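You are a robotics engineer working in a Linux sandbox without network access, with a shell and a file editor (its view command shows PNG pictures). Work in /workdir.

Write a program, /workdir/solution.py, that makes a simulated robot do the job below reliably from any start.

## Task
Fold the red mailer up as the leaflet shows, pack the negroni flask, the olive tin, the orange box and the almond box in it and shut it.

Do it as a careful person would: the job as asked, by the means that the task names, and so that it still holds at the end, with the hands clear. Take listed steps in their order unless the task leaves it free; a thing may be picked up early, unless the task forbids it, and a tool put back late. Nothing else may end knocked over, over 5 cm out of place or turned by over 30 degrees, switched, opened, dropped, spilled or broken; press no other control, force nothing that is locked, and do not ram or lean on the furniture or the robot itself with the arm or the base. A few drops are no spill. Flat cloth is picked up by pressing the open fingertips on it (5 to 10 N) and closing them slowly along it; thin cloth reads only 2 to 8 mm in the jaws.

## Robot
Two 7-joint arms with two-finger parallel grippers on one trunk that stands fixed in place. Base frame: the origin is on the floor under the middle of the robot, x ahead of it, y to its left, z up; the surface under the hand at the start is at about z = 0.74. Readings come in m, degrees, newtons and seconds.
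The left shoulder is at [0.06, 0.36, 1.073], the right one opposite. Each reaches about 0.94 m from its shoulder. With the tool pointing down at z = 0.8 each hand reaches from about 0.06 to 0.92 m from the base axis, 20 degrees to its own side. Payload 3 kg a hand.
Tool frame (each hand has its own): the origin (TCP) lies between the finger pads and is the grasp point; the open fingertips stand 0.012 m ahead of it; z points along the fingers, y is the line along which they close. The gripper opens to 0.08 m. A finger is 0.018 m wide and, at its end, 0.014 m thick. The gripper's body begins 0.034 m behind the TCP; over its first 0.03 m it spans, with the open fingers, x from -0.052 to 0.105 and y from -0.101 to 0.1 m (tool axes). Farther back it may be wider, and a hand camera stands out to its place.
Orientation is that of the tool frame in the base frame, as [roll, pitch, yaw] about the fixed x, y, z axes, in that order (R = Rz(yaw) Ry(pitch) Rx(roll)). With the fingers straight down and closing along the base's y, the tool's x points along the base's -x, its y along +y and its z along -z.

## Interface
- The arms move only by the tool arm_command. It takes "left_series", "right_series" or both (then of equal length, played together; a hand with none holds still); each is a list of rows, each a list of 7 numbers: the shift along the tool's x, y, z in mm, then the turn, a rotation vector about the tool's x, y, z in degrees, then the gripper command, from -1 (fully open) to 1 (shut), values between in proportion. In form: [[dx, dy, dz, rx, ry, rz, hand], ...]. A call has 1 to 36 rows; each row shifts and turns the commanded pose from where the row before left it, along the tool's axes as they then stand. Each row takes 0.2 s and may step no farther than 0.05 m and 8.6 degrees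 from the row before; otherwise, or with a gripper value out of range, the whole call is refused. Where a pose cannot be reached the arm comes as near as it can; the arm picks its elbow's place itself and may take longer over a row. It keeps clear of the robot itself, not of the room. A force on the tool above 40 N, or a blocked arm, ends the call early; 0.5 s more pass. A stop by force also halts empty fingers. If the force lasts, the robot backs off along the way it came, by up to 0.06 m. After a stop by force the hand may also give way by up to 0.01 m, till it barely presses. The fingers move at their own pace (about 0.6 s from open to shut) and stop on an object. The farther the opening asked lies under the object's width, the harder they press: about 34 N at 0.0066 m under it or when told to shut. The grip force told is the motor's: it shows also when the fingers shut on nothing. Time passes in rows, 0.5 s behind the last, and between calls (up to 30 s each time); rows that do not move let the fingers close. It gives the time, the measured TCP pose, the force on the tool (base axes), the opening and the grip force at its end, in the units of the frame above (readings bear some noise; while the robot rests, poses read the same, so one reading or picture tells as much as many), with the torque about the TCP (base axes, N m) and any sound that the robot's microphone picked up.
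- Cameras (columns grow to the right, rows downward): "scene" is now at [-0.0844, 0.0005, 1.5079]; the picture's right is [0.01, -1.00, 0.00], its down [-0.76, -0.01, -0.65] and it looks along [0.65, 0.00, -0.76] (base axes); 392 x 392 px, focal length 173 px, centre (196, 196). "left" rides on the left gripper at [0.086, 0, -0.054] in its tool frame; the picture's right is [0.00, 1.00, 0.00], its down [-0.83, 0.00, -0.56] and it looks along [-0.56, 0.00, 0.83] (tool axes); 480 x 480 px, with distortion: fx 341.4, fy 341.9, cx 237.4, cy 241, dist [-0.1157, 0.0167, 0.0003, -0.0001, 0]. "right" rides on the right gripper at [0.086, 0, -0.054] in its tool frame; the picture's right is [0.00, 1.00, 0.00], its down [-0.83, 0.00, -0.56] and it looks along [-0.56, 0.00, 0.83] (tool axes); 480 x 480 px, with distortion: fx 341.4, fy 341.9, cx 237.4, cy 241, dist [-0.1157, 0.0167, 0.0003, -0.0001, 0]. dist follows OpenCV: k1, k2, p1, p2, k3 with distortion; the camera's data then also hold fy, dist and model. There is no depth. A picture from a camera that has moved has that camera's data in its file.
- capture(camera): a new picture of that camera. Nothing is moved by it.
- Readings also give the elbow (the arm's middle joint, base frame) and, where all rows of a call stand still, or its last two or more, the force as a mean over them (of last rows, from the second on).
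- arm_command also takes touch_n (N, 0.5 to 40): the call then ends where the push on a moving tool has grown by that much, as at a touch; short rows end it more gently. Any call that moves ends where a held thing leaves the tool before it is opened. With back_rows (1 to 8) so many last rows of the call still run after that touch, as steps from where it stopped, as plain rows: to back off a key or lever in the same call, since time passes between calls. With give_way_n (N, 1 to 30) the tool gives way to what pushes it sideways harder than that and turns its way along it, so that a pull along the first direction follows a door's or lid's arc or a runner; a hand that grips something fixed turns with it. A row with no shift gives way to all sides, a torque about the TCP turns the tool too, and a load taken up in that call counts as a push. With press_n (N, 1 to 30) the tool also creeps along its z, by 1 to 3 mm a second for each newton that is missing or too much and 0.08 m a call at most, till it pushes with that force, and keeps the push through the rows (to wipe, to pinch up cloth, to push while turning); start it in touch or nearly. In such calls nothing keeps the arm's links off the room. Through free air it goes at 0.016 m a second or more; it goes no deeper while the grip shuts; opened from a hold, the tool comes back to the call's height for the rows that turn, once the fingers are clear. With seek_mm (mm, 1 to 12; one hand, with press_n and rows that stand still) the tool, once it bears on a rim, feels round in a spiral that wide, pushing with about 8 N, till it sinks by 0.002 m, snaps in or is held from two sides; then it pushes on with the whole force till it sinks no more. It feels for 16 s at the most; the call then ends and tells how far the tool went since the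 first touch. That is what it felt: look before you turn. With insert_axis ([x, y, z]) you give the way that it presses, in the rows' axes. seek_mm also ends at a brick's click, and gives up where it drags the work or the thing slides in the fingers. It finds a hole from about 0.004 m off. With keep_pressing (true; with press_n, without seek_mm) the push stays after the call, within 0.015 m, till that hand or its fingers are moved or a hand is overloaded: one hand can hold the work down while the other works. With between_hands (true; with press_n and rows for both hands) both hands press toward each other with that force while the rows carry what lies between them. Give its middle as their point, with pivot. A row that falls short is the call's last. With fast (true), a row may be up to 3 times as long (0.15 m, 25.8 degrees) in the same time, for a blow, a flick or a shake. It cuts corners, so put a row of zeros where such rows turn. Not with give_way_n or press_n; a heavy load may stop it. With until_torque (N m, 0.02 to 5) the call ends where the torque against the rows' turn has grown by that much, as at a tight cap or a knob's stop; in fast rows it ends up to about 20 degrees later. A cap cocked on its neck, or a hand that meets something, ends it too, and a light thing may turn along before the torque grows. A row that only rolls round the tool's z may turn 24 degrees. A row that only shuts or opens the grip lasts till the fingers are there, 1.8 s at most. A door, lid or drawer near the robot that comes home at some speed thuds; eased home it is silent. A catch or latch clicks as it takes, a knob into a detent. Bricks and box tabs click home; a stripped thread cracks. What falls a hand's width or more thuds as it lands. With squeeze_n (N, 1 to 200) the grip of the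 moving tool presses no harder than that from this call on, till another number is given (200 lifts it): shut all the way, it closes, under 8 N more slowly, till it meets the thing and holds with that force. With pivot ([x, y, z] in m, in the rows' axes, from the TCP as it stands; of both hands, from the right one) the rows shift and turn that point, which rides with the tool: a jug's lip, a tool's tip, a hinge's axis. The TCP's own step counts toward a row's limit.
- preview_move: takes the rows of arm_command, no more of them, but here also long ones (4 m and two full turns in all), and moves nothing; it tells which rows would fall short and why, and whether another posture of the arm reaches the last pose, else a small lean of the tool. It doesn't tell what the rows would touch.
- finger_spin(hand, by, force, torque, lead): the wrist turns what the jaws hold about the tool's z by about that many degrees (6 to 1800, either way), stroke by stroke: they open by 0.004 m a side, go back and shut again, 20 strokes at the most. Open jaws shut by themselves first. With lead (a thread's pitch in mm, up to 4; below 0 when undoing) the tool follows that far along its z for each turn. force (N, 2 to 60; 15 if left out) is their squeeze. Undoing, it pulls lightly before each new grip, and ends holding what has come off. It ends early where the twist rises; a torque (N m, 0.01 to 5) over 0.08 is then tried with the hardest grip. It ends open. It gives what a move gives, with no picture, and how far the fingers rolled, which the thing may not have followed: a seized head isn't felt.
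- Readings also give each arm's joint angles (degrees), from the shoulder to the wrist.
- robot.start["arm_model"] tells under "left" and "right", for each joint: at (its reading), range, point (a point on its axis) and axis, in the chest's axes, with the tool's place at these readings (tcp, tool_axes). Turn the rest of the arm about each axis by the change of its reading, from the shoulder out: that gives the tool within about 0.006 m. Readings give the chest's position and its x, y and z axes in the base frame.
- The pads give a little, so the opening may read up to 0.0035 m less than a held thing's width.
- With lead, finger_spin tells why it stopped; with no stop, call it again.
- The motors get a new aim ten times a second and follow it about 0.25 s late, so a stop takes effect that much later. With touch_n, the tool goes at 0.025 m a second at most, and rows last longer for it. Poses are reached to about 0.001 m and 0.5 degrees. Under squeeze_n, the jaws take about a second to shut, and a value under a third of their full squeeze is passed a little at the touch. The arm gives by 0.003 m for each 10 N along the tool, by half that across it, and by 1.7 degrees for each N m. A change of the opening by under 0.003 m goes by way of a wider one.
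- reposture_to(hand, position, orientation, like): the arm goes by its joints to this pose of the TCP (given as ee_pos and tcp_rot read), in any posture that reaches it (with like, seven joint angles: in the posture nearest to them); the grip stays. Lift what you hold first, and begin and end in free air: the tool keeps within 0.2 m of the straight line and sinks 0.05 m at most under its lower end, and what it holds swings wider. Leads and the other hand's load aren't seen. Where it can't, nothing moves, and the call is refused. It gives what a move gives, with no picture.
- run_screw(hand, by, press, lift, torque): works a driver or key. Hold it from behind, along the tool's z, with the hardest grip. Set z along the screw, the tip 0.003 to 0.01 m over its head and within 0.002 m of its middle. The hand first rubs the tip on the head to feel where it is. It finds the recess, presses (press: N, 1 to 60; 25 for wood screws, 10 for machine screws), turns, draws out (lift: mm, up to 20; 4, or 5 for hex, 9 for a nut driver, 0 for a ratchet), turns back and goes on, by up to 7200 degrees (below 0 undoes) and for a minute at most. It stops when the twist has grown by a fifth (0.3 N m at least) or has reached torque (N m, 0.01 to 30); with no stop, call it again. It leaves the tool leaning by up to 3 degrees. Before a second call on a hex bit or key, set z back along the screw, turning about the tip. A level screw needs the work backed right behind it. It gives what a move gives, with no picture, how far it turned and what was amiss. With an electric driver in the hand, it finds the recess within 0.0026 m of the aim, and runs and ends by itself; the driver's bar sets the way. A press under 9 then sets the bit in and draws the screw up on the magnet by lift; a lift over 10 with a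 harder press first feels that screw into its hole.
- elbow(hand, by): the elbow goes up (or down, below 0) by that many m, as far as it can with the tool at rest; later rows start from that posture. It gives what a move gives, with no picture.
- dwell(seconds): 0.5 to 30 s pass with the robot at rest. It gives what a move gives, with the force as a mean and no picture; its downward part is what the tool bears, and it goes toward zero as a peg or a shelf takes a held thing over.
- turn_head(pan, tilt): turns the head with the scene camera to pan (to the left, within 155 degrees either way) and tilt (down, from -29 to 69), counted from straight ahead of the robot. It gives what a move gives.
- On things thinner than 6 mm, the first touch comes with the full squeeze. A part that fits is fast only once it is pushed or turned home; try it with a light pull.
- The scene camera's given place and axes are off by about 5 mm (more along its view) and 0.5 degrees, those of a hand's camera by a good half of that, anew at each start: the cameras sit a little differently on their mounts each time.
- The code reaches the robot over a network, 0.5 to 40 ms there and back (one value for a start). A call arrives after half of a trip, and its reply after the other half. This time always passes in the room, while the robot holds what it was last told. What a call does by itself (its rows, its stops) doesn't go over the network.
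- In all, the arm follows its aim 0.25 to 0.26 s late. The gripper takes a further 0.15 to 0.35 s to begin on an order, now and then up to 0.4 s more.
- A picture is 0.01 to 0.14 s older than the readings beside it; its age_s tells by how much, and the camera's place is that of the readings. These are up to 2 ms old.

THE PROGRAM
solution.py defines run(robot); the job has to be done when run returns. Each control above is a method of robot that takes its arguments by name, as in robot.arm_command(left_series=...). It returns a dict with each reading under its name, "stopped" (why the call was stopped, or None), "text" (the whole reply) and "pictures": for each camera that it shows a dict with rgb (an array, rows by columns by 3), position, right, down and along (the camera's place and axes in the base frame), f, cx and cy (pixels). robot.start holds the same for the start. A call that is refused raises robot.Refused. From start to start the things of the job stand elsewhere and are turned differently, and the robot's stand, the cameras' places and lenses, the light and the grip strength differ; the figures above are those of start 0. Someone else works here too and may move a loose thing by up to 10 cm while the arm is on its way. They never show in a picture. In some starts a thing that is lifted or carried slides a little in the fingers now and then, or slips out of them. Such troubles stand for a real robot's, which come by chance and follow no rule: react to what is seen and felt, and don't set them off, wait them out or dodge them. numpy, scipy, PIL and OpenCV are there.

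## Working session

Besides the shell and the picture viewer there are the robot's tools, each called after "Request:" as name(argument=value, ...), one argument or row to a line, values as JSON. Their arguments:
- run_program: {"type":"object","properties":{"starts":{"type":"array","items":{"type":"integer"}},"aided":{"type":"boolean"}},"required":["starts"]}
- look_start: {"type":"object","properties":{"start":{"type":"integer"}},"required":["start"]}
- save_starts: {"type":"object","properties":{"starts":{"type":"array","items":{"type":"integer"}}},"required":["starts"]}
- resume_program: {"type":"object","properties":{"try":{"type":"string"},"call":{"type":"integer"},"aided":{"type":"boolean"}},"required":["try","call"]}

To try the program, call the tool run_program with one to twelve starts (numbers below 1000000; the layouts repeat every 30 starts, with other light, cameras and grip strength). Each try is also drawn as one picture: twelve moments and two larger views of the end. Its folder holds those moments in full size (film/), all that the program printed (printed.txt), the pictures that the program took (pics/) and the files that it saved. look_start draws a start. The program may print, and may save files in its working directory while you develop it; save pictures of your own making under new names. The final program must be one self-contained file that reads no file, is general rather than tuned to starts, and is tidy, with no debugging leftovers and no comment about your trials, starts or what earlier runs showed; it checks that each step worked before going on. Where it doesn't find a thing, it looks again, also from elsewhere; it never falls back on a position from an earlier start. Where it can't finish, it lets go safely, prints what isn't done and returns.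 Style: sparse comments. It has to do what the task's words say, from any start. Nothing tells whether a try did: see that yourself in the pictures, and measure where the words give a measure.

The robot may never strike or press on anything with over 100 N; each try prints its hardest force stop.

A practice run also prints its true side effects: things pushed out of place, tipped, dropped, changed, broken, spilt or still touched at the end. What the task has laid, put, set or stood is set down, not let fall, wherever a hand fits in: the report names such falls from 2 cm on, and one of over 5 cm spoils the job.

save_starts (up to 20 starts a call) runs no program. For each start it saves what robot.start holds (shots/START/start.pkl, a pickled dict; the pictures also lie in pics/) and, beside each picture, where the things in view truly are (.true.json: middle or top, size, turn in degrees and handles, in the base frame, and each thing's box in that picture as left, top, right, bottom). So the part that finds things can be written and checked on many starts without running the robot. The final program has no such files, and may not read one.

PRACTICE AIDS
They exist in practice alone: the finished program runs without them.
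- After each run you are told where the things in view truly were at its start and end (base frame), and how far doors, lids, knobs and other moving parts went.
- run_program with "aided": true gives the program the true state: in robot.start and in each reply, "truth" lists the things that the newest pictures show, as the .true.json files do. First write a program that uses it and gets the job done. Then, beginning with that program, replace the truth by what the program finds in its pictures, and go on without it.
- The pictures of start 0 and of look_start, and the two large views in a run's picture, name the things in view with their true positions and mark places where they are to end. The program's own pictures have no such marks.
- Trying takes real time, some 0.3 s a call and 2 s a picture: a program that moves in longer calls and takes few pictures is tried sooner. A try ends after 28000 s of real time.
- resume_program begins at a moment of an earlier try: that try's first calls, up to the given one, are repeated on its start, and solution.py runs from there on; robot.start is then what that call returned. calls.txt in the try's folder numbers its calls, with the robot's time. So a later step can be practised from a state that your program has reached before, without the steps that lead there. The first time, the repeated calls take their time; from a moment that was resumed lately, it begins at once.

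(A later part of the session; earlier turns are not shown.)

Request:
run_program(
  starts=[172,167,241],
  aided=true,
)

```text
start 172: the program ran to its end; ended at 237 s after 160 calls; force stops 0; side effects: none; picture: runs/121_start172/film.png
truly, at the start (base frame, m): red mailer middle [0.557, -0.022, 0.741], turned -168.0 degrees; negroni flask middle [0.416, 0.326, 0.749], turned 128.0 degrees; red mailer inside top [0.558, -0.026, 0.743], turned -168.0 degrees; olive tin middle [0.64, 0.281, 0.749], turned -6.0 degrees; orange box middle [0.397, -0.212, 0.749], turned 54.0 degrees; almond box middle [0.386, -0.331, 0.75], turned 0.0 degrees; red mailer tuck flap middle [0.612, -0.275, 0.741], turned to -0.0 degrees (shut 90.0, open 0.0); red mailer lid middle [0.594, -0.194, 0.741], turned to -0.0 degrees (shut 90.0, open 0.0); red mailer right lid wing middle [0.488, -0.218, 0.741], turned to 0.0 degrees (shut 90.0, open 0.0); red mailer left lid wing middle [0.7, -0.172, 0.741], turned to 0.0 degrees (shut 90.0, open 0.0); red mailer back wall middle [0.576, -0.109, 0.741], turned to -0.0 degrees (shut 90.0, open 0.0); red mailer left front ear middle [0.657, 0.089, 0.741], turned to -0.0 degrees (shut 90.0, open 0.0); red mailer right back ear middle [0.457, -0.133, 0.741], turned to 0.0 degrees (shut 90.0, open 0.0); red mailer left back ear middle [0.694, -0.082, 0.741], turned to 0.0 degrees (shut 90.0, open 0.0); red mailer front wall middle [0.538, 0.064, 0.741], turned to 0.0 degrees (shut 90.0, open 0.0); red mailer left outer wall middle [0.682, 0.005, 0.741], turned to -0.0 degrees (shut 90.0, open 0.0)
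truly, at the end (base frame, m): red mailer middle [0.426, 0.163, 0.742], turned 179.0 degrees; negroni flask middle [0.544, 0.454, 0.749], turned -180.0 degrees; red mailer inside top [0.426, 0.159, 0.743], turned 179.0 degrees; olive tin middle [0.411, 0.456, 0.749], turned 0.0 degrees; orange box middle [0.423, -0.454, 0.749], turned 0.0 degrees; almond box middle [0.543, -0.454, 0.75], turned 0.0 degrees; red mailer left front ear middle [0.547, 0.232, 0.768], turned to -22.3 degrees (shut 90.0, open 0.0); red mailer left lid wing middle [0.533, 0.092, 0.859], turned to 1.1 degrees (shut 90.0, open 0.0); red mailer front wall middle [0.428, 0.225, 0.771], turned to 82.9 degrees (shut 90.0, open 0.0); red mailer tuck flap middle [0.425, 0.089, 0.941], turned to 0.8 degrees (shut 90.0, open 0.0); red mailer left outer wall middle [0.554, 0.16, 0.742], turned to -0.1 degrees (shut 90.0, open 0.0); red mailer left wall top middle [0.587, 0.159, 0.741], turned to 0.1 degrees (shut 90.0, open 0.0); red mailer lid middle [0.425, 0.095, 0.858], turned to 0.7 degrees (shut 90.0, open 0.0); red mailer left inner wall middle [0.619, 0.158, 0.742], turned to 0.2 degrees (shut 90.0, open 0.0); red mailer left back ear middle [0.545, 0.093, 0.769], turned to -12.2 degrees (shut 90.0, open 0.0); red mailer back wall middle [0.425, 0.101, 0.771], turned to 85.1 degrees (shut 90.0, open 0.0)
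truly, parts that move: red mailer tuck flap turns from 90 (shut) to 0 (open) degrees: -0 at the start, -0 to 3.9 on the way, 0.8 at the end; red mailer lid turns from 90 (shut) to 0 (open) degrees: -0 at the start, -0.1 to 13.2 on the way, 0.7 at the end; red mailer right lid wing turns from 90 (shut) to 0 (open) degrees: 0 at the start, 0 to 0.2 on the way, 0.1 at the end; red mailer left lid wing turns from 90 (shut) to 0 (open) degrees: 0 at the start, 0 to 1.4 on the way, 1.1 at the end; red mailer back wall turns from 90 (shut) to 0 (open) degrees: -0 at the start, -0.2 to 150.2 on the way, 85.1 at the end; red mailer left front ear turns from 90 (shut) to 0 (open) degrees: -0 at the start, -55.9 to 0.1 on the way, -22.3 at the end; red mailer right back ear turns from 90 (shut) to 0 (open) degrees: 0 at the start, -31.7 to 0.1 on the way, -31.7 at the end; red mailer left back ear turns from 90 (shut) to 0 (open) degrees: 0 at the start, -31.7 to 1.3 on the way, -12.2 at the end
Trouble: stopped in row 9 (right hand): the force on the tool passed its limit at 40 N

start 167: the program ran to its end; ended at 267 s after 177 calls; force stops 0; side effects: none; picture: runs/121_start167/film.png
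truly, at the start (base frame, m): red mailer middle [0.614, -0.158, 0.741], turned -89.0 degrees; negroni flask middle [0.583, 0.148, 0.749], turned 19.0 degrees; red mailer inside top [0.618, -0.158, 0.743], turned -89.0 degrees; olive tin middle [0.763, 0.081, 0.749], turned 68.0 degrees; orange box middle [0.796, -0.448, 0.749], turned -156.0 degrees; almond box middle [0.692, -0.44, 0.75], turned 15.0 degrees; red mailer right front ear middle [0.53, -0.281, 0.741], turned to -0.0 degrees (shut 90.0, open 0.0); red mailer right wall top middle [0.618, -0.319, 0.741], turned to 0.0 degrees (shut 90.0, open 0.0); red mailer right inner wall middle [0.618, -0.351, 0.741], turned to 0.0 degrees (shut 90.0, open 0.0); red mailer right outer wall middle [0.617, -0.286, 0.741], turned to -0.0 degrees (shut 90.0, open 0.0); red mailer front wall middle [0.526, -0.16, 0.741], turned to 0.0 degrees (shut 90.0, open 0.0); red mailer left inner wall middle [0.61, 0.035, 0.741], turned to 0.0 degrees (shut 90.0, open 0.0); red mailer left wall top middle [0.611, 0.003, 0.741], turned to 0.0 degrees (shut 90.0, open 0.0); red mailer left outer wall middle [0.612, -0.03, 0.741], turned to -0.0 degrees (shut 90.0, open 0.0); red mailer left front ear middle [0.525, -0.039, 0.741], turned to -0.0 degrees (shut 90.0, open 0.0); red mailer right back ear middle [0.704, -0.277, 0.741], turned to 0.0 degrees (shut 90.0, open 0.0)
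truly, at the end (base frame, m): red mailer middle [0.528, 0.165, 0.742], turned 179.0 degrees; negroni flask middle [0.552, 0.456, 0.749], turned 1.0 degrees; red mailer inside top [0.528, 0.161, 0.743], turned 179.0 degrees; olive tin middle [0.687, 0.456, 0.749], turned -180.0 degrees; orange box middle [0.796, -0.448, 0.749], turned -156.0 degrees; almond box middle [0.692, -0.44, 0.75], turned 15.0 degrees; red mailer left front ear middle [0.647, 0.237, 0.769], turned to -26.0 degrees (shut 90.0, open 0.0); red mailer left lid wing middle [0.635, 0.095, 0.859], turned to 0.0 degrees (shut 90.0, open 0.0); red mailer front wall middle [0.528, 0.227, 0.771], turned to 83.7 degrees (shut 90.0, open 0.0); red mailer tuck flap middle [0.526, 0.089, 0.941], turned to 0.8 degrees (shut 90.0, open 0.0); red mailer left outer wall middle [0.656, 0.164, 0.742], turned to -0.8 degrees (shut 90.0, open 0.0); red mailer left wall top middle [0.689, 0.164, 0.742], turned to 0.2 degrees (shut 90.0, open 0.0); red mailer lid middle [0.527, 0.096, 0.858], turned to 0.4 degrees (shut 90.0, open 0.0); red mailer left back ear middle [0.648, 0.097, 0.77], turned to -11.2 degrees (shut 90.0, open 0.0); red mailer left inner wall middle [0.721, 0.163, 0.742], turned to 0.4 degrees (shut 90.0, open 0.0); red mailer back wall middle [0.527, 0.103, 0.771], turned to 84.7 degrees (shut 90.0, open 0.0)
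truly, parts that move: red mailer right front ear turns from 90 (shut) to 0 (open) degrees: -0 at the start, -59.7 to 0.1 on the way, -28.5 at the end; red mailer right wall top turns from 90 (shut) to 0 (open) degrees: 0 at the start, 0 to 0.5 on the way, 0.4 at the end; red mailer right inner wall turns from 90 (shut) to 0 (open) degrees: 0 at the start, 0 to 0 on the way, -0 at the end; red mailer right outer wall turns from 90 (shut) to 0 (open) degrees: -0 at the start, -1.3 to -0 on the way, -0.6 at the end; red mailer front wall turns from 90 (shut) to 0 (open) degrees: 0 at the start, 0 to 155.4 on the way, 83.7 at the end; red mailer left inner wall turns from 90 (shut) to 0 (open) degrees: 0 at the start, 0 to 0.4 on the way, 0.4 at the end; red mailer left wall top turns from 90 (shut) to 0 (open) degrees: 0 at the start, -0.1 to 2.7 on the way, 0.2 at the end; red mailer left outer wall turns from 90 (shut) to 0 (open) degrees: -0 at the start, -1.5 to 0.6 on the way, -0.8 at the end
Trouble: stopped in row 9 (right hand): the force on the tool passed its limit at 40 N

start 241: the program ran to its end; ended at 258 s after 172 calls; force stops 0; side effects: none; picture: runs/121_start241/film.png
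truly, at the start (base frame, m): red mailer middle [0.524, 0.119, 0.741], turned -124.0 degrees; negroni flask middle [0.482, 0.385, 0.749], turned 120.0 degrees; red mailer inside top [0.527, 0.117, 0.743], turned -124.0 degrees; olive tin middle [0.627, 0.371, 0.749], turned 56.0 degrees; orange box middle [0.628, -0.357, 0.749], turned -168.0 degrees; almond box middle [0.502, -0.233, 0.75], turned 27.0 degrees; red mailer left front ear middle [0.518, 0.268, 0.741], turned to -0.0 degrees (shut 90.0, open 0.0); red mailer left outer wall middle [0.595, 0.226, 0.741], turned to -0.0 degrees (shut 90.0, open 0.0); red mailer left wall top middle [0.613, 0.253, 0.741], turned to 0.0 degrees (shut 90.0, open 0.0); red mailer left inner wall middle [0.631, 0.28, 0.741], turned to 0.0 degrees (shut 90.0, open 0.0); red mailer front wall middle [0.45, 0.168, 0.741], turned to 0.0 degrees (shut 90.0, open 0.0); red mailer right lid wing middle [0.61, -0.069, 0.741], turned to 0.0 degrees (shut 90.0, open 0.0); red mailer right back ear middle [0.529, -0.03, 0.741], turned to 0.0 degrees (shut 90.0, open 0.0); red mailer right inner wall middle [0.416, -0.041, 0.741], turned to 0.0 degrees (shut 90.0, open 0.0); red mailer left back ear middle [0.663, 0.171, 0.741], turned to 0.0 degrees (shut 90.0, open 0.0); red mailer right wall top middle [0.434, -0.014, 0.741], turned to 0.0 degrees (shut 90.0, open 0.0)
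truly, at the end (base frame, m): red mailer middle [0.427, 0.161, 0.742], turned 179.0 degrees; negroni flask middle [0.542, 0.459, 0.749], turned 176.0 degrees; red mailer inside top [0.427, 0.157, 0.743], turned 179.0 degrees; olive tin middle [0.672, 0.455, 0.749], turned 0.0 degrees; orange box middle [0.546, -0.455, 0.749], turned 180.0 degrees; almond box middle [0.423, -0.457, 0.75], turned 0.0 degrees; red mailer left front ear middle [0.546, 0.234, 0.768], turned to -26.8 degrees (shut 90.0, open 0.0); red mailer left lid wing middle [0.535, 0.093, 0.859], turned to -0.3 degrees (shut 90.0, open 0.0); red mailer front wall middle [0.428, 0.224, 0.771], turned to 83.6 degrees (shut 90.0, open 0.0); red mailer tuck flap middle [0.426, 0.09, 0.941], turned to 0.8 degrees (shut 90.0, open 0.0); red mailer left outer wall middle [0.555, 0.16, 0.742], turned to -0.1 degrees (shut 90.0, open 0.0); red mailer left wall top middle [0.588, 0.159, 0.741], turned to 0.1 degrees (shut 90.0, open 0.0); red mailer lid middle [0.426, 0.095, 0.858], turned to 0.2 degrees (shut 90.0, open 0.0); red mailer left inner wall middle [0.62, 0.159, 0.742], turned to 0.3 degrees (shut 90.0, open 0.0); red mailer left back ear middle [0.547, 0.093, 0.769], turned to -13.8 degrees (shut 90.0, open 0.0); red mailer back wall middle [0.426, 0.1, 0.771], turned to 86.1 degrees (shut 90.0, open 0.0)
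truly, parts that move: red mailer left front ear turns from 90 (shut) to 0 (open) degrees: -0 at the start, -62.4 to 0.1 on the way, -26.8 at the end; red mailer left outer wall turns from 90 (shut) to 0 (open) degrees: -0 at the start, -1.2 to 0.3 on the way, -0.1 at the end; red mailer left wall top turns from 90 (shut) to 0 (open) degrees: 0 at the start, -0.1 to 2.7 on the way, 0.1 at the end; red mailer left inner wall turns from 90 (shut) to 0 (open) degrees: 0 at the start, 0 to 0.6 on the way, 0.3 at the end; red mailer front wall turns from 90 (shut) to 0 (open) degrees: 0 at the start, 0 to 156.2 on the way, 83.6 at the end; red mailer right lid wing turns from 90 (shut) to 0 (open) degrees: 0 at the start, 0 to 0.3 on the way, 0.2 at the end; red mailer right back ear turns from 90 (shut) to 0 (open) degrees: 0 at the start, -34.7 to 0.3 on the way, -34.7 at the end; red mailer right inner wall turns from 90 (shut) to 0 (open) degrees: 0 at the start, 0 to 0 on the way, -0 at the end
Trouble: stopped in row 9 (right hand): the force on the tool passed its limit at 40 N
```

```bash
cd /workdir; grep "FIND.*negroni" runs/121_start241/trace.txt; grep -h "LOC" runs/121*/trace.txt; dev/b final; cp solution.py dev/final_122.py; rm -rf src_122; cp -r src src_122; python3 -c "exec(open('solution.py').read())"; python3 -m pyflakes solution.py 2>&1 | head
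```

```text
 FIND 9 negroni flask [480. 385. 120.] true [482. 385. 9.] 120.0 t0
 FIND 12 negroni flask [480. 388. 119.] true [482. 385. 9.] 120.0 t0
 FIND 22 negroni flask [537. 459. 176.] true [542. 459. 9.] 176.0 t0
 FIND 116 negroni flask [539. 459. 176.] true [542. 459. 9.] 176.0 t0
 LOC 100 front [87, 87, 65] n=2 err[-2.1 -0.4]+0.2 f=19 lfe=-1 rfe=0
 LOC 137 front [73, 73, 97] n=2 err[-1.1 -0.6]+0.0 f=89 lfe=-28 rfe=-31
 LOC 177 back [50, 79, 95, 46] n=2 err[-0.6 -0.2]-0.4 f=89 b=85 lbe=-8 rbe=-11
 LOC 102 front [83, 82, 69] n=2 err[-0.5 0.3]-0.4 f=19 lfe=1 rfe=2
 LOC 123 front [62, 68, 87] n=2 err[-0.2 -0.6]+0.2 f=88 lfe=-27 rfe=-26
 LOC 160 back [45, 71, 85, 29] n=2 err[-0.6 0.3]+0.4 f=90 b=85 lbe=-9 rbe=-13
 LOC 116 front [71, 78, 75] n=2 err[-0.7 -0.1]+0.5 f=37 lfe=0 rfe=2
 LOC 134 front [63, 64, 80] n=2 err[-1.2 -0.4]-0.0 f=89 lfe=-29 rfe=-30
 LOC 172 back [43, 47, 84, 39] n=2 err[-1.4 0.3]-0.3 f=90 b=86 lbe=-10 rbe=-15
python3.13: No module named pyflakes
```

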